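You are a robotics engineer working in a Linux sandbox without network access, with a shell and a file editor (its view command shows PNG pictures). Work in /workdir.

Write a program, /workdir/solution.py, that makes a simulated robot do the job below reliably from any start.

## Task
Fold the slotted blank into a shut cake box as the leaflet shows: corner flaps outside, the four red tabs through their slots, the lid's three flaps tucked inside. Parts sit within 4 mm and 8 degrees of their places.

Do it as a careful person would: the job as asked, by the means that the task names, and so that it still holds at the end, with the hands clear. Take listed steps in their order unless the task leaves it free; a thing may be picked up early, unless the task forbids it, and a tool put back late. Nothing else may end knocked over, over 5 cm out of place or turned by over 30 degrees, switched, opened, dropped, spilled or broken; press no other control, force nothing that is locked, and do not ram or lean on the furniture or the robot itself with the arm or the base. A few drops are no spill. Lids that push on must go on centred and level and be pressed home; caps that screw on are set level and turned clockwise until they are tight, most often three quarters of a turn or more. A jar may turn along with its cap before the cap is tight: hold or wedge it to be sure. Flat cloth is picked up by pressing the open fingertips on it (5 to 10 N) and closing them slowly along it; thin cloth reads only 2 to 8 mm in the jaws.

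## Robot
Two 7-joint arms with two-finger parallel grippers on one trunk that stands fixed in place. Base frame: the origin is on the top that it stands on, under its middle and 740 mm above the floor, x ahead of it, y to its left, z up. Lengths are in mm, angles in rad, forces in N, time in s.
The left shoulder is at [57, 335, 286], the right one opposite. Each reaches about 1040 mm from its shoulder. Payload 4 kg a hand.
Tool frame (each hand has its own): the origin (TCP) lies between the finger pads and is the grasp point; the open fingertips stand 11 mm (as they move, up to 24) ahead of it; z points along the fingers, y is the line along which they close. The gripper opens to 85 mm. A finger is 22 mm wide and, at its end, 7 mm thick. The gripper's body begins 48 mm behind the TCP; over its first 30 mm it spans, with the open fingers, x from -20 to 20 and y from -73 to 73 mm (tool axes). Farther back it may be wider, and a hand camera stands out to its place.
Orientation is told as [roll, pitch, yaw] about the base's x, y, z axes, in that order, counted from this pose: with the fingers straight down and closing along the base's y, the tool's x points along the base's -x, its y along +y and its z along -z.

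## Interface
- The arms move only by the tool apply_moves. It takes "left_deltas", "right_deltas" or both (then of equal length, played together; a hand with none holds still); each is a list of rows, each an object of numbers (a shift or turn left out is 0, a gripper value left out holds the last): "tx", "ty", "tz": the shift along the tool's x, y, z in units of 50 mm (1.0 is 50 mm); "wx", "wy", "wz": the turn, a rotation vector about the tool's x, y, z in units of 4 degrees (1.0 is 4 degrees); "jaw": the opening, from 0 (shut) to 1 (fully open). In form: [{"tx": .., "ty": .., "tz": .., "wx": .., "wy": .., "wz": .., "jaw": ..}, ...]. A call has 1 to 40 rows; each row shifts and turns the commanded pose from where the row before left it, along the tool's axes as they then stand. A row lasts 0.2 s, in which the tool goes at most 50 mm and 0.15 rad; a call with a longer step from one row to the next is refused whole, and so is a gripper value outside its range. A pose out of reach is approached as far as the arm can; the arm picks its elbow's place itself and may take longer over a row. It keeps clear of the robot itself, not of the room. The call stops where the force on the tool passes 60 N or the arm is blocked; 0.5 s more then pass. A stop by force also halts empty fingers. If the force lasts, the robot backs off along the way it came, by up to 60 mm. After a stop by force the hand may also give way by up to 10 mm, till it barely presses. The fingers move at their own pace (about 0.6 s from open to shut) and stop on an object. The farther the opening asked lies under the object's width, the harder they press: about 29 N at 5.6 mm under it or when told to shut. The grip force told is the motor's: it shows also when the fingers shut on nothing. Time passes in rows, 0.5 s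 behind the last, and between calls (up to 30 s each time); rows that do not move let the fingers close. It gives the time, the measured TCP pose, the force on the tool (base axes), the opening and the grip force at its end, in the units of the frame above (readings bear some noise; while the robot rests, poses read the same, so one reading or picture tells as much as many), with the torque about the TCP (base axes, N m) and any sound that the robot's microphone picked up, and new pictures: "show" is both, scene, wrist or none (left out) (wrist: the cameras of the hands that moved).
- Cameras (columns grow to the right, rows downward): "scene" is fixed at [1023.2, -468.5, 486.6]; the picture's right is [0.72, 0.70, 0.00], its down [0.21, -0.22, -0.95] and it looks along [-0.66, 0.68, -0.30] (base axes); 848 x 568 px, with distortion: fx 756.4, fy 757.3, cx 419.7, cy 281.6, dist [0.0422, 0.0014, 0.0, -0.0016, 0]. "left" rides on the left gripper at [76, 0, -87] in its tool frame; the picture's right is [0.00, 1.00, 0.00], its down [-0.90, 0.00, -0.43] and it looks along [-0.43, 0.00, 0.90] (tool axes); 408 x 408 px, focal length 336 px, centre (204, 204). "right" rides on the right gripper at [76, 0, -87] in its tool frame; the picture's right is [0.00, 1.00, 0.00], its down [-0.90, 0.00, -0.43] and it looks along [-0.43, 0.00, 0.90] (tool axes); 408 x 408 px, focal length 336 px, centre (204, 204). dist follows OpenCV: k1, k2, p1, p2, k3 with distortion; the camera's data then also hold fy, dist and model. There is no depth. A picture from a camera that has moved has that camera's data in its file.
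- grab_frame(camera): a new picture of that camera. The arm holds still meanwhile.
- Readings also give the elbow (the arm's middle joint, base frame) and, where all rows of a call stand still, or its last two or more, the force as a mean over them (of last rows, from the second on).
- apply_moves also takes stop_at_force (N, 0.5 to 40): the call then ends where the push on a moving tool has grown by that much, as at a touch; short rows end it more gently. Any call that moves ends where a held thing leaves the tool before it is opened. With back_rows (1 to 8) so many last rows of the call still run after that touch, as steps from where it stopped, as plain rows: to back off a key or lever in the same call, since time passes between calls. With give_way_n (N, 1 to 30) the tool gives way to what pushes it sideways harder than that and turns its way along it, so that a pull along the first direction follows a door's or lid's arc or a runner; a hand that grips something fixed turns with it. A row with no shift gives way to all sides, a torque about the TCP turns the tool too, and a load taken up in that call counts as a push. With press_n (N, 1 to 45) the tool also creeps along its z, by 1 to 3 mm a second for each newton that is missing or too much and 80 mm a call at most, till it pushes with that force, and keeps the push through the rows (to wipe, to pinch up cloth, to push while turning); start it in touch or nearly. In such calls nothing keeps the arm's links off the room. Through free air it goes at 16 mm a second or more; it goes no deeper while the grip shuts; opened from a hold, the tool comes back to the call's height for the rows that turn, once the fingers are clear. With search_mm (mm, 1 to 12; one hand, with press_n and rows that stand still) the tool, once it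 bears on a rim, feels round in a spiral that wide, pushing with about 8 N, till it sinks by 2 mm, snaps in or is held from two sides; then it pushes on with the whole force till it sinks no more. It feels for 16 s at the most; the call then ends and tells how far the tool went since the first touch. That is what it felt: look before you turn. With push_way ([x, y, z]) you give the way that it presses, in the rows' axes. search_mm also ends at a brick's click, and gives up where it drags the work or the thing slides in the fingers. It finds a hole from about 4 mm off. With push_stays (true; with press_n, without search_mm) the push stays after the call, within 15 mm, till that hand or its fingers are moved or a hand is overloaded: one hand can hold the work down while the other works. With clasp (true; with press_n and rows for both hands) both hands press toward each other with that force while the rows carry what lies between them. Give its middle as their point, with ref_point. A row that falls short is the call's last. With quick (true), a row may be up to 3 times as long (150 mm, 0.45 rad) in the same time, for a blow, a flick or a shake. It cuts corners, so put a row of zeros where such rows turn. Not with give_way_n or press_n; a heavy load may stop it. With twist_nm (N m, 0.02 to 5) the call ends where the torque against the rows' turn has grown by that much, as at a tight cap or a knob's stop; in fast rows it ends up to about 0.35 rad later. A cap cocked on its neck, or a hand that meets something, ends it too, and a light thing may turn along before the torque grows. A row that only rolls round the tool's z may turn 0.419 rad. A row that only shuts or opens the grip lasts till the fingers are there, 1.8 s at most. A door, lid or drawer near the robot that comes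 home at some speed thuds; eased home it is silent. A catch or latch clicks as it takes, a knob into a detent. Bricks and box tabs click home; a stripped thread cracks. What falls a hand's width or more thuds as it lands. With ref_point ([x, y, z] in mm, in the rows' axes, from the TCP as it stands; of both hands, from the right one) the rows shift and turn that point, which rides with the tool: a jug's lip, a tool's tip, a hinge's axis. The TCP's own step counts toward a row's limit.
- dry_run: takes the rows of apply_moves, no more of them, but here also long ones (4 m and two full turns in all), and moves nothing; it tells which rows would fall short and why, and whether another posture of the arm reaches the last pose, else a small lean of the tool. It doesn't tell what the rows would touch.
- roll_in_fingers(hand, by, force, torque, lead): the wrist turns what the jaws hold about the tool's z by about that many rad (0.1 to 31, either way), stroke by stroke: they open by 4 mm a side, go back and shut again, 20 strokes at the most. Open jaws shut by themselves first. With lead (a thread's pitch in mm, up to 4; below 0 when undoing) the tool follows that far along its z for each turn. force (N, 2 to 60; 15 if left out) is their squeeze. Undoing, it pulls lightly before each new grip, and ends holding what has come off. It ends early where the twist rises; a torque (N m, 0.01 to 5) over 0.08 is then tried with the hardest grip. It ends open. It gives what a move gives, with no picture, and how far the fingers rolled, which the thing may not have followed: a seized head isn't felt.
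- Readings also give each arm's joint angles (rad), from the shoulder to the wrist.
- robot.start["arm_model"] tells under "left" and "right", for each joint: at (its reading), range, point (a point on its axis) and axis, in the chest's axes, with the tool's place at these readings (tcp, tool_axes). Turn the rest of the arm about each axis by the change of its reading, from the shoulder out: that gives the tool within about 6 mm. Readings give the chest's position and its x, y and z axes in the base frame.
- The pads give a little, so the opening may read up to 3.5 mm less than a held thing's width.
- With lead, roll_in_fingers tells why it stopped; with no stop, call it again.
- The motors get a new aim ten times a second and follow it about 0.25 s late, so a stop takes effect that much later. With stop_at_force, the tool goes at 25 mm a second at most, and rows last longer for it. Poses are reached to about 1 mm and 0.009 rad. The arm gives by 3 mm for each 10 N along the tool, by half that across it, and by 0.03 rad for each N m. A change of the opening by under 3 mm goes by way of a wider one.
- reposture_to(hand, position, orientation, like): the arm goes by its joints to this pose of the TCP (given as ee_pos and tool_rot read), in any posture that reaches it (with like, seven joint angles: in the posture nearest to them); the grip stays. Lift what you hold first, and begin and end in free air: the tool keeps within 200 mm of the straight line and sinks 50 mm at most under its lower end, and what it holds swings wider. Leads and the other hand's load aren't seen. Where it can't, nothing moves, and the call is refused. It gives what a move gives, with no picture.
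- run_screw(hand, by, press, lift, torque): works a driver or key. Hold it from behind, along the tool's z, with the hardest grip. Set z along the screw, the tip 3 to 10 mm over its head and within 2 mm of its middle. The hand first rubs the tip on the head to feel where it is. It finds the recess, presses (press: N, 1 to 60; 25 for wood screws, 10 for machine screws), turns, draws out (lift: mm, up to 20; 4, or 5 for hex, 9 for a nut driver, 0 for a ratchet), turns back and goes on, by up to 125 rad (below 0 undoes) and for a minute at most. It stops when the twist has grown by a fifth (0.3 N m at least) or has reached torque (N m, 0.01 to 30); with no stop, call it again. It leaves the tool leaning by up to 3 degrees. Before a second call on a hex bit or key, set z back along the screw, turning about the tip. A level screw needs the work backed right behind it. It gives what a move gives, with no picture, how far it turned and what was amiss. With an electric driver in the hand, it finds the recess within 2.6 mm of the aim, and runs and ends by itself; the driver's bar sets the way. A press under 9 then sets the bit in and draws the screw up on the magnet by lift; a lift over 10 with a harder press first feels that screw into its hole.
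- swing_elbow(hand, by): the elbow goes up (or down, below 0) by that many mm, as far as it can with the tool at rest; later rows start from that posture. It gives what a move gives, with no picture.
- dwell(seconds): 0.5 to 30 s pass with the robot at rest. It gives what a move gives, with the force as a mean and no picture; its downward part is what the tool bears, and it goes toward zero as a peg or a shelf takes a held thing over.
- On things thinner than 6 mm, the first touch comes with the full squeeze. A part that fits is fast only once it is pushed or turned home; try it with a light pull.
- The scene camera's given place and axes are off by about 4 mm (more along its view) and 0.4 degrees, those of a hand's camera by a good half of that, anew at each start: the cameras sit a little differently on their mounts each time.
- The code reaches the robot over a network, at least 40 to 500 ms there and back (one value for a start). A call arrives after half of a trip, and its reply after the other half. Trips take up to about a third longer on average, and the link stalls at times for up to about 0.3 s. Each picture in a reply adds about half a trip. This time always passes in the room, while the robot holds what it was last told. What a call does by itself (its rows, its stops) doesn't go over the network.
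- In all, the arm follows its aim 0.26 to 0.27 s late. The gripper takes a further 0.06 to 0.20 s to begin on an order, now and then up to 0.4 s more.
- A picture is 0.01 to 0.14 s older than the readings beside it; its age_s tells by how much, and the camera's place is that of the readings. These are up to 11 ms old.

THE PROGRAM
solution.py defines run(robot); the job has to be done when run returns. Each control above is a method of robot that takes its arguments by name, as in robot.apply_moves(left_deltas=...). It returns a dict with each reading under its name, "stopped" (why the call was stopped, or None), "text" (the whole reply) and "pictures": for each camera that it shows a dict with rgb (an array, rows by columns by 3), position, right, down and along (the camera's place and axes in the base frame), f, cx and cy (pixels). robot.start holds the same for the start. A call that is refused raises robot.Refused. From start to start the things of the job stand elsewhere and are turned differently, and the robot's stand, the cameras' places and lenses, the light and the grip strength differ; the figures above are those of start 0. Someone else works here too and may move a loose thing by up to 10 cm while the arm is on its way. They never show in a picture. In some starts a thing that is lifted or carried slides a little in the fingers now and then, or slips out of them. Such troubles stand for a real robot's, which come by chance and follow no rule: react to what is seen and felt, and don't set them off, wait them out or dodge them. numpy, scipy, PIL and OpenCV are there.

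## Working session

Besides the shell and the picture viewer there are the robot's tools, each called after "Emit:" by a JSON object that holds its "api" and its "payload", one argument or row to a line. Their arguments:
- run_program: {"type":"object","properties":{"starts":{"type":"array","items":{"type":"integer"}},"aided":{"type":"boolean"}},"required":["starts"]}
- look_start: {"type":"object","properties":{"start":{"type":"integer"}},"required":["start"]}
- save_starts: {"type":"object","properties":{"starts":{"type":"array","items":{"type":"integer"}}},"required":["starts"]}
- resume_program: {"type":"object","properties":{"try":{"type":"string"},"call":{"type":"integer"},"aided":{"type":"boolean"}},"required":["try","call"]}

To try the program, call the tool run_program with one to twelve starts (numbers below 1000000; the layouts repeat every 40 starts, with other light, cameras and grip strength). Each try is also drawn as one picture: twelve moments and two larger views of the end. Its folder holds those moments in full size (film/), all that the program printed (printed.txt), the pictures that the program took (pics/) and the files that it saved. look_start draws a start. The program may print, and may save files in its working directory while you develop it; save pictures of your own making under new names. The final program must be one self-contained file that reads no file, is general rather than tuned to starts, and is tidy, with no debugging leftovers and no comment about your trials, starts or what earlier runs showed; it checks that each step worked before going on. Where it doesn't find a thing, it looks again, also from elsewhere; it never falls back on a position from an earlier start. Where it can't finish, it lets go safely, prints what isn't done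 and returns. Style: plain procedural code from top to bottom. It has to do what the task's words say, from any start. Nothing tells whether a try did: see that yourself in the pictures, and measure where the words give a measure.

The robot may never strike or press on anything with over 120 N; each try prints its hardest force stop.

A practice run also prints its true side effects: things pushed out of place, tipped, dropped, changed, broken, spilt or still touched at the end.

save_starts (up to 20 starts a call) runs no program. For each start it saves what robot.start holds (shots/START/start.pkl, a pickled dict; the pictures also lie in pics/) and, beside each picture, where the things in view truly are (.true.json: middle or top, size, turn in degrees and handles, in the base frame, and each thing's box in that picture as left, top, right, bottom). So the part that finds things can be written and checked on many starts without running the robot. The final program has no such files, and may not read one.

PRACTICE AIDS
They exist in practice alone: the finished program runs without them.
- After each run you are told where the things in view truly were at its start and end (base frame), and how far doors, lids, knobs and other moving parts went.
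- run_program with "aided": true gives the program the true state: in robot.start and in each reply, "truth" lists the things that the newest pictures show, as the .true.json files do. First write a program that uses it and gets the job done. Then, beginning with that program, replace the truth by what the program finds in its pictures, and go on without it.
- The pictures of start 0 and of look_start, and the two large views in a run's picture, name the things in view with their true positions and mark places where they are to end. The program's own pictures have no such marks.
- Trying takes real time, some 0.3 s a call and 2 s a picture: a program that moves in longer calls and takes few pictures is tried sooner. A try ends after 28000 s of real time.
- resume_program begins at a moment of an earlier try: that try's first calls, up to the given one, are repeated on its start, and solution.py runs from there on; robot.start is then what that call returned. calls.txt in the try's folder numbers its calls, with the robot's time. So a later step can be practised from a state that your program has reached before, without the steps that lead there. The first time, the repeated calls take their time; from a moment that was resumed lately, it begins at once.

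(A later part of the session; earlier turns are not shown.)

```bash
cd /workdir; ls; ls work; cat mk.sh; cat work/lib0.py work/kin0.py work/mot0.py work/prim0.py
```

```text
mk.sh
pics
runs
shots
solution.py
start0
work
e1.py
e2.py
e3.py
e3b.py
e3c.py
e4.py
e5.py
geo1.py
k0.py
kin0.py
l.py
lib0.py
mot0.py
prim0.py
rect.py
sheet0.png
sheet1.png
sheet2.png
sheet3.png
survey.py
v.png
v2.png
#!/bin/sh
cd /workdir/work; cat lib0.py kin0.py mot0.py prim0.py "$@" > ../solution.py; date
import numpy as np, cv2, json, time
from scipy.spatial.transform import Rotation as Rot
R_DOWN = np.diag([-1.0, 1.0, -1.0])
STEP_MM, STEP_RAD = 50.0, np.radians(4.0)
CAM_AT = np.array([76.0, 0, -87.0])

def unit(v):
    v = np.asarray(v, float)
    return v / np.linalg.norm(v)

def rot_of(rpy):
    return Rot.from_euler('xyz', rpy).as_matrix() @ R_DOWN

def rpy_of(R):
    return Rot.from_matrix(R @ R_DOWN).as_euler('xyz')

S = {}
def note(r):
    S['last'] = r
    return r
def meas(h):
    r = S['last']
    return np.array(r[h + '_ee_pos'], float), rot_of(r[h + '_tool_rot'])

def rows_to(p0, R0, p1, R1, mm=45.0, rad=0.14, jaw=None):
    rv = Rot.from_matrix(R0.T @ R1).as_rotvec()
    n = int(max(1, np.ceil(np.linalg.norm(p1 - p0) / mm), np.ceil(np.linalg.norm(rv) / rad)))
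    rows = []
    R = R0
    dR = Rot.from_rotvec(rv / n).as_matrix()
    for i in range(n):
        t = R.T @ (p1 - p0) / n / STEP_MM
        w = rv / n / STEP_RAD
        row = dict(tx=t[0], ty=t[1], tz=t[2], wx=w[0], wy=w[1], wz=w[2])
        if jaw is not None: row['jaw'] = jaw
        rows.append({k: float(v) for k, v in row.items()})
        R = R @ dR
    return rows

def go(robot, h, p, R, mm=45.0, rad=0.14, jaw=None, **kw):
    p0, R0 = meas(h)
    rows = rows_to(p0, R0, np.array(p, float), R, mm, rad, jaw)
    for i in range(0, len(rows), 40):
        r = note(robot.apply_moves(**{h + '_deltas': rows[i:i + 40]}, **kw))
        if r['stopped']: break
    return r
def frame(z, x):
    z = unit(z); x = np.asarray(x, float); x = unit(x - z * (x @ z))
    return np.column_stack([x, np.cross(z, x), z])
def look_pose(cam, along, down):
    along = unit(along); down = np.asarray(down, float); down = unit(down - along * (down @ along))
    right = np.cross(down, along)
    C = np.column_stack([right, down, along])
    Ct = np.column_stack([[0, 1, 0], unit([-0.9026, 0, -0.4305]), unit([-0.4305, 0, 0.9026])])
    R = C @ Ct.T
    return np.asarray(cam, float) - R @ CAM_AT, R

def truth(robot, cam='scene'):
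    r = robot.grab_frame(camera=cam)
    d = {t['name'][16:] or 'box': t for t in r['truth'] if 'sturdy' in t['name']}
    b = d.get('box')
    print('TRUTH', b and (b['centre'], b['yaw'], b['tilt']), {''.join(w[0] for w in k.split()): v['now'] for k, v in sorted(d.items()) if 'now' in v and abs(v['now'] - {'ap': 10, 'ab': 16, 'll': 14, 'id': 0}[k[-2:]]) > 0.3 and v['now'] not in (0, 0.1, 12, 14, 16)})
    return d
def boxframe(b):
    a = np.radians(b['yaw'])
    return np.array([b['centre'][0], b['centre'][1], 0.0]), Rot.from_euler('z', a).as_matrix()
def st(h, tag=''):
    r = S['last']
    print(tag, h, 't', r['time'], r[h + '_ee_pos'], r[h + '_tool_rot'], 'F', r[h + '_wrist_force'], 'open', r[h + '_opening'], r['stopped'], [l for l in r['text'].split('\n') if not l.startswith(('left_', 'right_', 'chest', 'time'))])
def path(robot, h, poses, mm=45.0, rad=0.14, jaw=None, start=None, **kw):
    p0, R0 = start or meas(h)
    rows = []
    for p, R in poses:
        rows += rows_to(p0, R0, np.array(p, float), R, mm, rad, jaw)
        p0, R0 = np.array(p, float), R
    for i in range(0, len(rows), 40):
        r = note(robot.apply_moves(**{h + '_deltas': rows[i:i + 40]}, **kw))
        if r['stopped']: break
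    return r
def jump(robot, h, p, R, **kw):
    return note(robot.reposture_to(hand=h, position=[float(v) for v in p], orientation=rpy_of(R).tolist(), **kw))

SHOULDER = {'left': np.array([60., 330, 285.7]), 'right': np.array([60., -330, 285.7])}
SIGN = {'left': np.array([-1., 1, 1, 1, 1, 1, 1]), 'right': np.array([1., 1, -1, 1, -1, 1, -1])}
UPPER, FORE, HAND = 420.8, 314.4, 309.5
QLO = np.array([-3.054, -2.199, -3.054, 0.035, -3.054, -2.042, -3.054])
QHI = np.array([3.054, 2.199, 3.054, 2.531, 3.054, 2.042, 3.054])
def nrm(v):
    return v / np.linalg.norm(v, axis=-1, keepdims=True)
def zyz(M, sign):
    b = np.arccos(np.clip(M[..., 2, 2], -1, 1)) * sign
    return np.arctan2(sign * M[..., 1, 2], sign * M[..., 0, 2]), b, np.arctan2(sign * M[..., 2, 1], -sign * M[..., 2, 0])
def ik(h, p, R, swivel, s2=1, s6=1):
    sh = SHOULDER[h]
    w = p - HAND * R[..., :, 2]
    d = np.linalg.norm(w - sh, axis=-1)
    u = (w - sh) / d[..., None]
    up = nrm(np.array([0, 0, 1.]) - u * u[..., 2:3])
    sw = np.asarray(swivel)[..., None]
    v = up * np.cos(sw) + np.cross(u, up) * np.sin(sw)
    a = np.arccos(np.clip((UPPER**2 + d**2 - FORE**2) / (2 * UPPER * d), -1, 1))[..., None]
    q4 = np.pi - np.arccos(np.clip((UPPER**2 + FORE**2 - d**2) / (2 * UPPER * FORE), -1, 1))
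    z3 = u * np.cos(a) + v * np.sin(a)
    y3 = np.cross(v, u + 0 * v)
    e = sh + UPPER * z3
    z4 = nrm(w - e)
    M3 = np.stack([np.cross(y3, z3), y3, z3], -1)
    M4 = np.stack([np.cross(y3, z4), y3, z4], -1)
    q1, q2, q3 = zyz(M3, s2)
    q5, q6, q7 = zyz(np.swapaxes(M4, -1, -2) @ (R * [-1, -1, 1]), s6)
    q = np.stack(np.broadcast_arrays(q1, q2, q3, q4, q5, q6, q7), -1) * SIGN[h]
    return q, e, w
def margin(q):
    return np.minimum(q - QLO, QHI - q).min(-1)

CMD = {}
JAW = {'left': 85.0, 'right': 85.0}
def begin(robot):
    note(robot.start)
    for h in ('left', 'right'):
        CMD[h] = meas(h); JAW[h] = robot.start[h + '_opening']
def path(robot, h, poses, mm=45.0, rad=0.14, jaw=None, **kw):
    """poses: (p, R) or (p, R, opening mm)"""
    p0, R0 = CMD[h]
    rows = []
    for q in poses:
        p, R = np.array(q[0], float), q[1]
        j = q[2] if len(q) > 2 else jaw
        rows += rows_to(p0, R0, p, R, mm, rad, None if j is None else j / 85)
        p0, R0 = p, R
    CMD[h] = (p0, R0)
    for i in range(0, len(rows), 40):
        r = note(robot.apply_moves(**{h + '_deltas': rows[i:i + 40]}, **kw))
        if r['stopped']:
            print('STOP', r['stopped']); CMD[h] = meas(h); break
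    if np.linalg.norm(meas(h)[0] - CMD[h][0]) > 8:
        print('SHORT', r['text']); CMD[h] = meas(h)
    return r
def best_q(h, p, R, sw=0.0):
    best = None
    for s2 in (1, -1):
        for s6 in (1, -1):
            q = ik(h, np.array(p, float), R, np.array(sw), s2, s6)[0]
            m = min(margin(q), 0.5) - 0.02 * np.abs(q - S['last'][h + '_joint angles']).sum()
            if best is None or m > best[0]: best = (m, q)
    return best[1]
def jump(robot, h, p, R, like=None):
    like = best_q(h, p, R) if like is None else like
    r = note(robot.reposture_to(hand=h, position=[float(v) for v in p], orientation=rpy_of(R).tolist(), like=[float(v) for v in like]))
    CMD[h] = (np.array(p, float), R)
    return r
def st(h, tag=''):
    r = S['last']
    p, R = meas(h)
    print(tag, h[0], 't', r['time'], 'err', np.round(p - CMD[h][0], 1), np.round(np.degrees(Rot.from_matrix(R @ CMD[h][1].T).as_rotvec()), 1), 'F', r[h + '_wrist_force'], 'open', r[h + '_opening'], r[h + '_finger_force'], [l for l in r['text'].split('\n') if not l.startswith(('left_', 'right_', 'left joints', 'right joints', 'chest', 'time', 'pictures'))])
def tipz(w):
    return float(np.interp(w, [0, 20, 42, 64, 85], [24, 23.9, 22.2, 17.8, 10.7]))
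def T(tip, R, w=0):
    return (np.array(tip, float) - R[:, 2] * tipz(w), R)
def lean_z(az, lean):
    a, l = np.radians([az, lean])
    return -np.array([np.sin(l) * np.cos(a), np.sin(l) * np.sin(a), np.cos(l)])
def snap(robot, h, cam, along, down):
    p, R = look_pose(cam, along, down)
    try:
        jump(robot, h, p, R)
    except robot.Refused as e:
        print('refused', cam, e); return
    return robot.grab_frame(camera=h)

Z = np.array([0, 0, 1.0])
def fit_box(tr):
    piv = {'back left corner flap': (-71, 94.9), 'back right corner flap': (71, 94.9), 'back wall': (0, 61), 'front wall': (0, -61), 'left wall': (-69, 0), 'right wall': (69, 0), 'lid': (0, 128), 'tuck flap': (0, 248)}
    d = {t['name'][16:] or 'box': t for t in tr if 'sturdy' in t['name']}
    flat = 'back wall' in d and abs(d['back wall']['now']) < 1 and ('lid' not in d or abs(d['lid']['now']) < 1)
    keys = [k for k in piv if k in d and (flat or k.endswith('wall'))]
    A = np.array([piv[k] for k in keys], float); Bp = np.array([d[k]['pivot'][:2] for k in keys], float)
    a, b = A - A.mean(0), Bp - Bp.mean(0)
    yaw = np.arctan2((a[:, 0] * b[:, 1] - a[:, 1] * b[:, 0]).sum(), (a * b).sum())
    B = Rot.from_euler('z', yaw).as_matrix()
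    return np.r_[Bp.mean(0) - B[:2, :2] @ A.mean(0), 0], B
def tip_corners(R):
    return np.array([[sx * 11, sy * 7, 0] for sx in (-1, 1) for sy in (-1, 1)]) @ R.T
def fold_tip(R, hinge, u, n, L, ang, d, press=0.0):
    """closed fingertip's middle so that the panel (hinge point, flat direction u, fold direction n) stands at ang"""
    a = np.radians(ang)
    e, m = u * np.cos(a) + n * np.sin(a), n * np.cos(a) - u * np.sin(a)
    ax = np.cross(u, n)
    f = -R[:, 2]; f = unit(f - ax * (f @ ax))
    C = tip_corners(R)
    lead = np.cross(ax, f)
    if f @ m > 0:
        v = C[np.argmax(C @ lead)]
        p = hinge + L * e - m - d * f + press * lead
    else:
        v = C[np.argmax(C @ m)]
        p = hinge + (L - d) * e - m
    return p - (v - ax * (v @ ax))
def finger_corners(R, w, side):
    return np.array([[sx * 11, side * (w / 2 + t), 0] for sx in (-1, 1) for t in (0, 7)]) @ R.T
def rollz(R, deg):
    return R @ Rot.from_euler('z', deg, degrees=True).as_matrix()
def vblock(R, w, anchor, inward, along):
    """tip middle with the wall finger's leading corner at anchor; also the flap finger's reach along `along`"""
    side = 1 if R[:, 1] @ along > 0 else -1
    A = finger_corners(R, w, side); Bc = finger_corners(R, w, -side)
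    a = A[np.argmax(A @ inward - 1e-3 * (A @ along))]
    tip = anchor - a
    return tip, (tip + Bc)[np.argmax(Bc @ along + 1e-3 * Bc @ inward)]
```

```bash
cd /workdir; cat work/e3c.py work/e4.py work/e5.py; ls runs; cat shots/19/pics/000_scene.true.json | head -80
```

```text
def run(robot):
    t0 = time.time()
    begin(robot)
    c, B = np.array([220.0, -11.7, 0]), Rot.from_euler('z', -166, degrees=True).as_matrix()
    W = lambda *v: c + B @ np.array(v, float)
    D = lambda *v: B @ np.array(v, float)
    Rh = frame(lean_z(-90, 10), [0, -1, 0])
    CMD['right'] = T(W(45, 35, 0), Rh)
    Rw = frame(lean_z(100, 10), D(0, -1, 0))
    hinge, u = W(-69, -35, 1), D(-1, 0, 0)
    ft = lambda ang, d=11, press=0: T(fold_tip(Rw, hinge, u, Z, 66.3, ang, d, press), Rw)
    CMD['left'] = ft(14, press=-6)
    path(robot, 'left', [ft(14, press=-0.5)], mm=4); st('left', 'touch')
    path(robot, 'left', [ft(a, press=np.interp(a, [25, 50], [-0.5, -1])) for a in range(17, 60, 4)]); st('left', '57')
    last = 57
    for goal, hold in ((90, 0), (110, 0), (130, 0), (130, 25), (145, 0), (160, 0), (160, 25)):
        path(robot, 'left', [ft(a) for a in np.linspace(last, goal, 10)])
        truth(robot, 'scene')
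        if hold: note(robot.dwell(seconds=hold))
        last = max(goal - 85, 20)
        path(robot, 'left', [ft(a) for a in np.linspace(goal, last, 10)])
        truth(robot, 'scene')
    note(robot.dwell(seconds=30))
    truth(robot, 'scene')
    print('real', time.time() - t0)
def run(robot):
    t0 = time.time()
    begin(robot)
    c, B = fit_box(robot.grab_frame(camera='scene')['truth'])
    W = lambda *v: c + B @ np.array(v, float)
    D = lambda *v: B @ np.array(v, float)
    Rh = frame(lean_z(-90, 10), [0, -1, 0])
    CMD['right'] = meas('right')[0] - [0, 0, 2.8], Rh
    Rw = frame(lean_z(100, 10), D(0, -1, 0))
    CMD['left'] = meas('left')[0], Rw
    C = tip_corners(Rw); inward = D(1, 0, 0)
    def at(x, z):
        p = W(-x, -80, 0) - inward * (C @ inward).max() + D(0, 11, 0)
        p[2] = z - C[:, 2].min()
        return T(p, Rw)
    path(robot, 'left', [at(135, 35), at(118, 30), at(118, 10)])
    path(robot, 'left', [at(100, 10), at(95, 9), at(88, 8)], mm=3); st('left')
    truth(robot, 'left')
    path(robot, 'left', [at(100, 25)], mm=4)
    truth(robot, 'left')
    path(robot, 'left', [at(100, 100)])
    # holder pinches the left wall
    path(robot, 'right', [T(W(45, 35, 110), Rh)])
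    Rp = frame(D(0, -np.sin(.35), -np.cos(.35)), D(0, 1, 0))
    path(robot, 'right', [T(W(-69, 35, 110), Rp), T(W(-69, 35, 42), Rp)], jaw=30); st('right')
    path(robot, 'right', [CMD['right']], jaw=0); st('right', 'pinch')
    truth(robot)
    # worker raises front wall
    Rw = frame(D(0, np.sin(.2), -np.cos(.2)), D(0, -1, 0))
    hinge, u = W(-45, -61, 1), D(0, -1, 0)
    ft = lambda ang, d=9, press=0: T(fold_tip(Rw, hinge, u, Z, 66.3, ang, d, press), Rw)
    p0 = ft(11, d=7, press=-6)
    path(robot, 'left', [(p0[0] + [0, 0, 80], Rw), p0])
    path(robot, 'left', [ft(11, d=7, press=1)], mm=4); st('left', 'touch')
    path(robot, 'left', [ft(a, d=np.interp(a, [50, 80], [7, 12]), press=np.interp(a, [25, 50], [1, 0])) for a in list(range(15, 90, 4)) + [90]]); st('left', '90'); st('right')
    truth(robot, 'left')
    path(robot, 'left', [ft(a, d=12) for a in range(90, 30, -10)])
    truth(robot, 'left')
    print('real', time.time() - t0)
def run(robot):
    begin(robot)
    c, B = np.array([218.3, -11.0, 0]), Rot.from_euler('z', -165.3, degrees=True).as_matrix()
    W = lambda *v: c + B @ np.array(v, float)
    D = lambda *v: B @ np.array(v, float)
    Rw = frame(D(np.sin(.4), 0, -np.cos(.4)), D(0, -1, 0))
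    hinge, u = W(-51, -61, 1), D(0, -1, 0)
    ft = lambda ang, d=9, press=0: T(fold_tip(Rw, hinge, u, Z, 66.3, ang, d, press), Rw)
    p0 = ft(10, d=7, press=-6)
    print(best_q('left', *p0))
    path(robot, 'left', [(p0[0] + [0, 0, 80], Rw), p0])
    path(robot, 'left', [ft(10, d=7, press=1)], mm=4); st('left', 'touch')
    path(robot, 'left', [ft(a, d=np.interp(a, [50, 80], [7, 20]), press=np.interp(a, [25, 50], [1, 0])) for a in list(range(14, 90, 4)) + [90]]); st('left', '90'); st('right')
    truth(robot, 'left')
    w = 30
    anchor = W(-51, -62, 46)
    sg = 1 if vblock(rollz(Rw, 20), w, anchor, D(0, 1, 0), D(1, 0, 0))[1] @ D(0, 1, 0) > vblock(rollz(Rw, -20), w, anchor, D(0, 1, 0), D(1, 0, 0))[1] @ D(0, 1, 0) else -1
    def vb(psi):
        R = rollz(Rw, sg * psi)
        tip, b = vblock(R, w, anchor, D(0, 1, 0), D(1, 0, 0))
        print(psi, np.round(B.T @ (b - c), 1))
        return T(tip, R, w)
    path(robot, 'left', [vb(0.1)], jaw=w)
    for psi in (15, 25, 32, 38, 42, 46):
        path(robot, 'left', [vb(psi)], rad=0.04); st('left', psi)
        truth(robot, 'left')
    p, R = CMD['left']
    path(robot, 'left', [(p + D(-25, -25, 0), R)], mm=5); st('left')
    truth(robot, 'left')
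002_start1
004_start19
005_start19
006_start19
007_start19
008_start19
009_start19
010_start19
011_start19
012_start19
013_start19
{"time_s": 0.0, "things": [{"name": "sturdy cake box", "centre": [220.0, -12.0, 1.0], "size": [138.0, 122.0, 2.0], "yaw": -166.0, "tilt": 0, "foot_top_z": [0.0, 2.0], "box": [391, 334, 530, 458]}, {"name": "cake box leaflet", "centre": [487.0, -317.0, 133.0], "size": [420.0, 193.0, 265.0], "yaw": -87.0, "tilt": 0, "foot_top_z": [0.0, 265.0], "box": [384, -8, 661, 277]}, {"name": "green staff t-shirt", "centre": [607.0, 143.0, 44.0], "corners": [[516.0, 214.0, 3.0], [542.0, -5.0, 7.0], [691.0, 42.0, 2.0], [670.0, 219.0, 61.0]], "top_z": 144.0, "own_corners": [[513.0, 135.0, 4.0], [617.0, 162.0, 2.0], [526.0, 14.0, 12.0], [538.0, 202.0, 1.0]], "lies_open": 0.12, "neck": [717.0, 111.0, 5.0], "box": [150, 159, 339, 310]}, {"name": "sturdy cake box left dust flap", "centre": [350.0, -174.0, 6.0], "handles": [[378.0, -168.0, 13.0]], "moves": "turns", "axis": [0.24, -0.97, 0.0], "pivot": [330.0, -177.0, 1.0], "now": 14.0, "shut_open": [90.0, 0.0], "box": [483, 253, 536, 305]}, {"name": "sturdy cake box front left tab", "centre": [304.0, 90.0, 12.0], "moves": "turns", "axis": [0.23, -0.95, -0.21], "pivot": [299.0, 89.0, 10.0], "now": 16.0, "shut_open": [84.0, 0.0], "box": [356, 371, 370, 384]}, {"name": "sturdy cake box back left tab", "centre": [342.0, -64.0, 8.0], "moves": "turns", "axis": [0.24, -0.97, 0.0], "pivot": [337.0, -66.0, 6.0], "now": 16.0, "shut_open": [84.0, 0.0], "box": [438, 302, 450, 314]}, {"name": "sturdy cake box tuck flap", "centre": [282.0, -262.0, 4.0], "handles": [[282.0, -263.0, 4.0]], "moves": "turns", "axis": [-0.97, -0.24, 0.0], "pivot": [280.0, -252.0, 1.0], "now": 16.0, "shut_open": [90.0, 0.0], "box": [540, 253, 615, 308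]}, {"name": "sturdy cake box back left corner flap", "centre": [325.0, -82.0, 3.0], "moves": "turns", "axis": [0.24, -0.97, 0.0], "pivot": [312.0, -87.0, 1.0], "now": 10.0, "shut_open": [90.0, 0.0], "box": [438, 297, 482, 332]}, {"name": "sturdy cake box front left corner flap", "centre": [280.0, 98.0, 10.0], "moves": "turns", "axis": [0.23, -0.95, -0.21], "pivot": [266.0, 97.0, 8.0], "now": 10.0, "shut_open": [90.0, 0.0], "box": [345, 374, 389, 416]}, {"name": "sturdy cake box lid", "centre": [265.0, -194.0, 1.0], "moves": "turns", "axis": [-0.97, -0.24, 0.0], "pivot": [251.0, -136.0, 1.0], "now": -0.0, "shut_open": [90.0, 0.0], "box": [486, 259, 612, 362]}, {"name": "sturdy cake box left wall", "centre": [319.0, 13.0, 9.0], "handles": [[343.0, 19.0, 15.0]], "moves": "turns", "axis": [0.24, -0.97, 0.0], "pivot": [287.0, 5.0, 1.0], "now": 14.0, "shut_open": [90.0, 0.0], "box": [357, 301, 453, 389]}, {"name": "sturdy cake box back wall", "centre": [243.0, -103.0, 1.0], "moves": "turns", "axis": [-0.97, -0.24, 0.0], "pivot": [235.0, -71.0, 1.0], "now": -0.0, "shut_open": [90.0, 0.0], "box": [452, 304, 563, 396]}, {"name": "sturdy cake box right dust flap", "centre": [181.0, -215.0, 6.0], "handles": [[153.0, -224.0, 13.0]], "moves": "turns", "axis": [-0.24, 0.97, 0.0], "pivot": [200.0, -209.0, 1.0], "now": 14.0, "shut_open": [90.0, 0.0], "box": [561, 312, 625, 362]}, {"name": "sturdy cake box front wall", "centre": [198.0, 79.0, 8.0], "moves": "turns", "axis": [0.97, 0.24, 0.0], "pivot": [205.0, 48.0, 1.0], "now": 12.0, "shut_open": [90.0, 0.0], "box": [353, 389, 470, 493]}, {"name": "sturdy cake box back right corner flap", "centre": [160.0, -123.0, 3.0], "moves": "turns", "axis": [-0.24, 0.97, 0.0], "pivot": [174.0, -121.0, 1.0], "now": 10.0, "shut_open": [90.0, 0.0], "box":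 [532, 365, 573, 407]}]}
```

```bash
cd /workdir; ls runs/004_start19/pics runs/013_start19 runs/013_start19/pics runs/013_start19/film; cat runs/013_start19/printed.txt; cat runs/013_start19/calls.txt | tail -30
```

```text
runs/004_start19/pics:
000_left.json
000_left.png
000_right.json
000_right.png
000_scene.json
000_scene.png
007_right.json
007_right.png
010_right.json
010_right.png
013_right.json
013_right.png

runs/013_start19:
calls.txt
film
film.png
pics
printed.txt
solution.py

runs/013_start19/film:
00_120s.png
01_120s.png
02_130s.png
03_130s.png
04_130s.png
05_137s.png
06_137s.png
07_144s.png
08_144s.png
09_144s.png
10_149s.png
11_149s.png

runs/013_start19/pics:
066_left.json
066_left.png
069_left.json
069_left.png
072_left.json
072_left.png
074_left.json
074_left.png
076_left.json
076_left.png
078_left.json
078_left.png
081_left.json
081_left.png
083_left.json
083_left.png
[ 4.84736226e-01  6.73028623e-01 -5.56574604e-18  2.23362886e+00
 -4.89361885e-01  5.93663021e-01 -1.85561789e+00]
touch l t 124.8 err [ 0.4  1.1 -0.2] [ 0.4 -0.   0.1] F [-0.5, 3.5, 5.2] open 0.4 24.6 []
90 l t 129.9 err [ 0.7 -0.4 -1. ] [ 0.3 -0.1  0.1] F [-1.1, 1.3, -0.1] open 0.4 21.1 []
 r t 129.9 err [ 0.  -0.1  0. ] [0. 0. 0.] F [0.8, -1.3, 0.0] open 1.8 23.8 []
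TRUTH ([218.0, -12.0, 1.0], -165.0, 0) {'flcf': 6.8, 'flt': 87.4, 'frcf': 1.2, 'fw': 89.7, 'lw': 90.0, 'rw': 12.5}
0.1 [-78.6 -61.9  34.3]
15 [-77.7 -54.2  34.7]
15 l t 134.1 err [ 0.5  0.6 -1.8] [ 0.5 -0.1 -0. ] F [-0.9, 2.6, 0.2] open 30.2 0.0 []
TRUTH ([219.0, -12.0, 1.0], -166.0, 0) {'bw': -0.2, 'flcf': 34.3, 'flt': 87.4, 'frcf': 1.0, 'fw': 90.5, 'lw': 90.1, 'rw': 12.6}
25 [-76.  -49.3  35.4]
25 l t 136.7 err [ 0.8  0.5 -2. ] [ 0.4 -0.   0.2] F [1.0, 0.3, -1.0] open 30.2 0.3 []
TRUTH ([218.0, -12.0, 1.0], -165.0, 0) {'flcf': 57.6, 'flt': 87.4, 'frcf': 1.1, 'fw': 90.0, 'lw': 89.8, 'rw': 12.6}
32 [-74.4 -46.1  36.1]
32 l t 139.2 err [ 0.8 -0.3 -2.1] [ 0.5 -0.3  0.2] F [0.0, 1.9, -0.2] open 30.2 0.2 []
TRUTH ([218.0, -12.0, 1.0], -165.0, 0) {'flcf': 71.2, 'flt': 87.4, 'frcf': 1.3, 'fw': 89.4, 'lw': 89.8, 'rw': 12.7}
38 [-72.8 -43.5  36.8]
38 l t 141.3 err [ 0.5 -0.2 -2. ] [0.4 0.1 0.1] F [0.5, 0.3, 0.4] open 30.2 0.4 []
TRUTH ([218.0, -12.0, 1.0], -165.0, 0) {'flcf': 79.6, 'flt': 87.4, 'frcf': 1.3, 'fw': 89.2, 'lw': 89.8, 'rw': 12.7}
42 [-71.5 -41.9  37.3]
42 l t 143.3 err [ 0.7  0.6 -2.1] [ 0.2 -0.3 -0.1] F [0.5, 1.3, -0.5] open 30.2 0.1 []
TRUTH ([218.0, -12.0, 1.0], -165.0, 0) {'flcf': 83.9, 'flt': 87.4, 'frcf': 1.4, 'fw': 88.9, 'lw': 89.8, 'rw': 12.7}
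46 [-70.2 -40.4  37.9]
46 l t 145.5 err [ 1.  -0.2 -1.8] [ 0.5 -0.1  0.1] F [0.9, 0.6, 0.2] open 30.2 0.1 ['heard: click']
TRUTH ([218.0, -12.0, 1.0], -165.0, 0) {'flcf': 86.7, 'flt': 87.4, 'frcf': 1.2, 'fw': 89.6, 'lw': 89.8, 'rw': 12.7}
 l t 148.7 err [ 0.3 -0.3 -1.5] [ 0.4 -0.1  0.1] F [-0.4, 0.7, -0.3] open 30.2 0.0 []
TRUTH ([218.0, -12.0, 1.0], -165.0, 0) {'flcf': 86.7, 'flt': 87.4, 'frcf': 1.2, 'fw': 89.5, 'lw': 89.9, 'rw': 12.8}
34 104.8 s grab_frame
35 105.5 s grab_frame
36 107.6 s apply_moves
37 111.0 s apply_moves
38 111.4 s grab_frame
39 113.8 s apply_moves
40 114.2 s grab_frame
41 115.7 s apply_moves
42 117.3 s apply_moves
43 119.7 s apply_moves
44 121.2 s apply_moves
45 123.4 s apply_moves
46 124.8 s apply_moves
47 129.9 s apply_moves
48 130.3 s grab_frame
49 131.7 s apply_moves
50 134.1 s apply_moves
51 134.5 s grab_frame
52 136.7 s apply_moves
53 137.2 s grab_frame
54 139.2 s apply_moves
55 139.6 s grab_frame
56 141.3 s apply_moves
57 141.8 s grab_frame
58 143.3 s apply_moves
59 143.9 s grab_frame
60 145.5 s apply_moves
61 145.9 s grab_frame
62 148.7 s apply_moves
63 149.1 s grab_frame
```

View /workdir/start0/pics/000_scene.png

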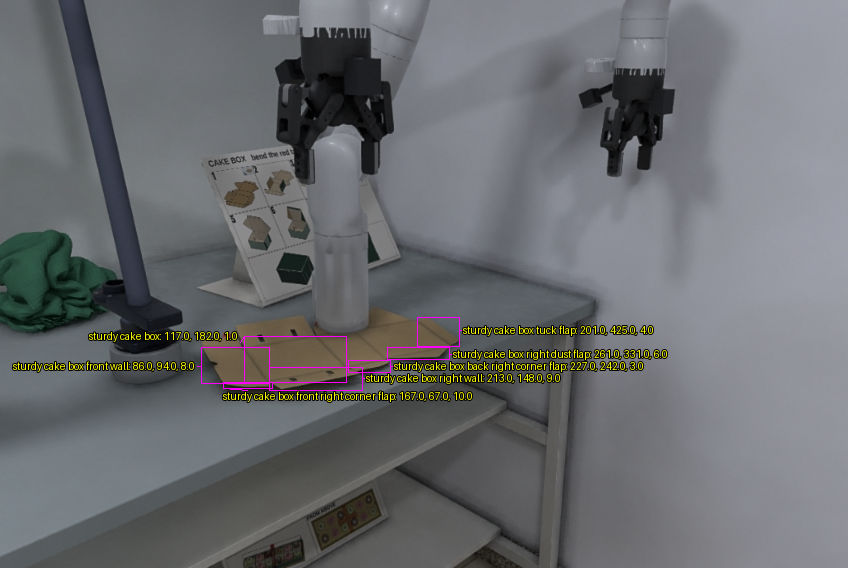

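View /workdir/runs/013_start19/film.png

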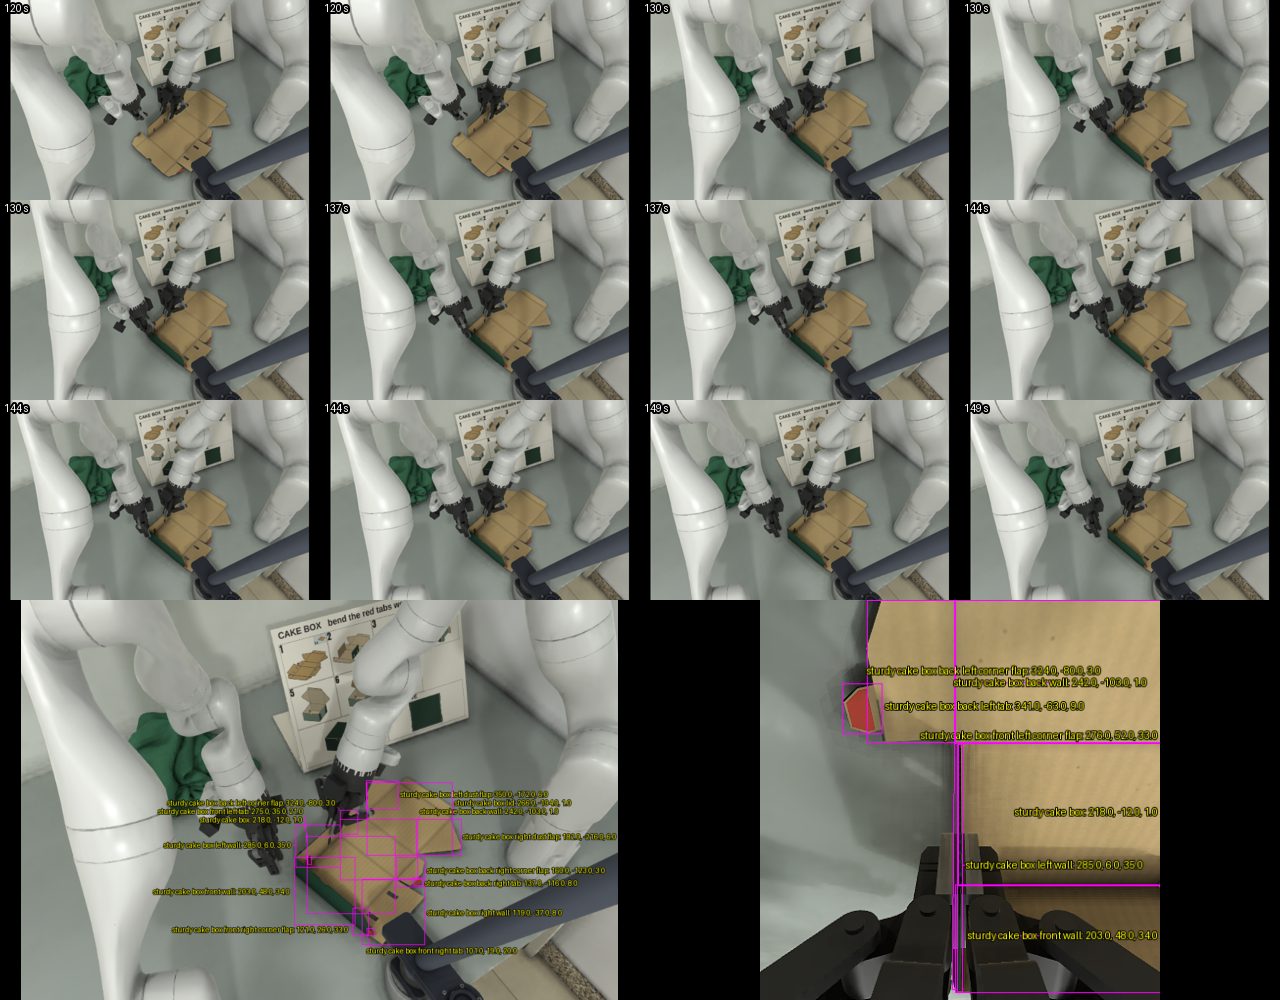

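```bash
cd /workdir; python3 -c "
import cv2,numpy as np
ims=[cv2.imread(f'runs/004_start19/pics/{n}_right.png') for n in ('007','010','013')]
cv2.imwrite('work/v.png',cv2.resize(np.hstack(ims),None,fx=1.4,fy=1.4,interpolation=cv2.INTER_CUBIC))
"; cat work/rect.py; cat work/geo1.py; cat runs/004_start19/pics/007_right.json
```

```text
import json,glob,cv2,numpy as np,pickle
from l import *
exec(open('prim0.py').read())
tr=json.load(open('../shots/19/pics/000_scene.true.json'))['things']
c,B=fit_box(tr);print(c,np.degrees(np.arctan2(B[1,0],B[0,0])))
fs=sorted(glob.glob('../runs/008_start19/pics/*_left.png'))[1:]
def rx(a):return Rot.from_euler('x',a,degrees=True).as_matrix()
def ry(a):return Rot.from_euler('y',a,degrees=True).as_matrix()
def rect(f,o,M,ur,vr,s=8):
    P=json.load(open(f[:-4]+'.json'));im=cv2.imread(f)
    us,vs=np.meshgrid(np.arange(ur[0],ur[1],1/s),np.arange(vr[1],vr[0],-1/s))
    X=(np.stack([us,vs,0*us+1],-1)@M.T+o)@B.T+c-P['position']
    z=X@P['along'];u=X@P['right']/z*P['f']+P['cx']-.5;v=X@P['down']/z*P['f']+P['cy']-.5
    r=cv2.remap(im,u.astype('f4'),v.astype('f4'),cv2.INTER_CUBIC)
    for a in range(int(np.ceil(ur[0]/10))*10,ur[1],10):
        for b in range(int(np.ceil(vr[0]/10))*10,vr[1],10):
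            cv2.drawMarker(r,(int((a-ur[0])*s),int((vr[1]-b)*s)),(255,0,0),0,7)
        cv2.putText(r,str(a),(int((a-ur[0])*s)-10,12),0,.45,(0,255,255),1)
    for b in range(int(np.ceil(vr[0]/10))*10,vr[1],10): cv2.putText(r,str(b),(0,int((vr[1]-b)*s)+4),0,.45,(0,255,255),1)
    return r
a=rect(fs[1],[-69,0,1],ry(14),(-75,10),(5,75))
b=rect(fs[1],[-71,61,1],ry(10),(-50,10),(-4,72))
d=rect(fs[2],[-66.6,128,1],ry(14),(-70,10),(-5,125),4)
e=rect(fs[3],[0,248,1],rx(16),(-80,0),(-10,25),8)
f=rect(fs[4],[0,-61,1],rx(-12),(-80,20),(-75,-45),8)
out=np.zeros((1130,1200,3),'u1')
def put(im,y,x): out[y:y+im.shape[0],x:x+im.shape[1]]=im
put(a,0,0);put(b,0,700);put(d,610,0);put(e,610,340);put(f,890,340)
cv2.imwrite('v.png',out)
import json,pickle,numpy as np,cv2,glob
from collections import defaultdict
acc=defaultdict(list)
ims=[]
for s in range(40):
    d=pickle.load(open(f'shots/{s}/start.pkl','rb'))
    th={}
    for c in ['scene','left','right']:
        for t in json.load(open(f'shots/{s}/pics/000_{c}.true.json'))['things']:
            th[t['name']]=t
    b=th['sturdy cake box']; a=np.radians(b['yaw'])
    R=np.array([[np.cos(a),-np.sin(a),0],[np.sin(a),np.cos(a),0],[0,0,1]])
    c=np.array(b['centre']);c[2]=0
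    for n,t in th.items():
        if 'pivot' in t:
            acc[n[16:]].append(np.r_[R.T@(t['pivot']-c),R.T@(t['centre']-c),t['now']])
    P=d['pictures']['scene']
    xs,ys=np.meshgrid(np.arange(700,-700,-4.),np.arange(750,-750,-4.),indexing='ij')
    X=np.stack([xs,ys,0*xs],-1)-P['position']
    z=X@P['along'];u=X@P['right']/z;v=X@P['down']/z
    u=np.where(z>0,u*P['f']+P['cx'],-1);v=v*P['f']+P['cy']
    im=cv2.remap(P['rgb'][:,:,::-1],u.astype('f4'),v.astype('f4'),cv2.INTER_LINEAR)
    f=lambda x,y:(int((750-y)/4),int((700-x)/4))
    for q in [(60,330),(60,-330),(0,0)]: cv2.circle(im,f(*q),12,(0,0,255),1)
    cv2.line(im,f(300,750),f(300,-750),(0,255,0),1)
    cv2.putText(im,str(s),(5,25),0,0.9,(0,255,255),2)
    ims.append(im)
np.set_printoptions(precision=1,suppress=True)
for n,v in sorted(acc.items()): print(n,len(v),np.mean(v,0),np.std(v,0)[-1])
sel=[0,8,13,14,15,16,23,25,29,32,34,37,39,28,30,26]
cv2.imwrite('work/v.png',np.vstack([np.hstack([ims[k] for k in sel[i*4:i*4+4]]) for i in range(4)]))
{"position": [238.7, -72.0, 517.9], "right": [0.0016, 1.0, 0.0003], "down": [1.0, -0.0016, -0.0006], "along": [-0.0006, 0.0003, -1.0], "f": 335.7, "cx": 204.0, "cy": 204.0, "age_s": 0.04}
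```

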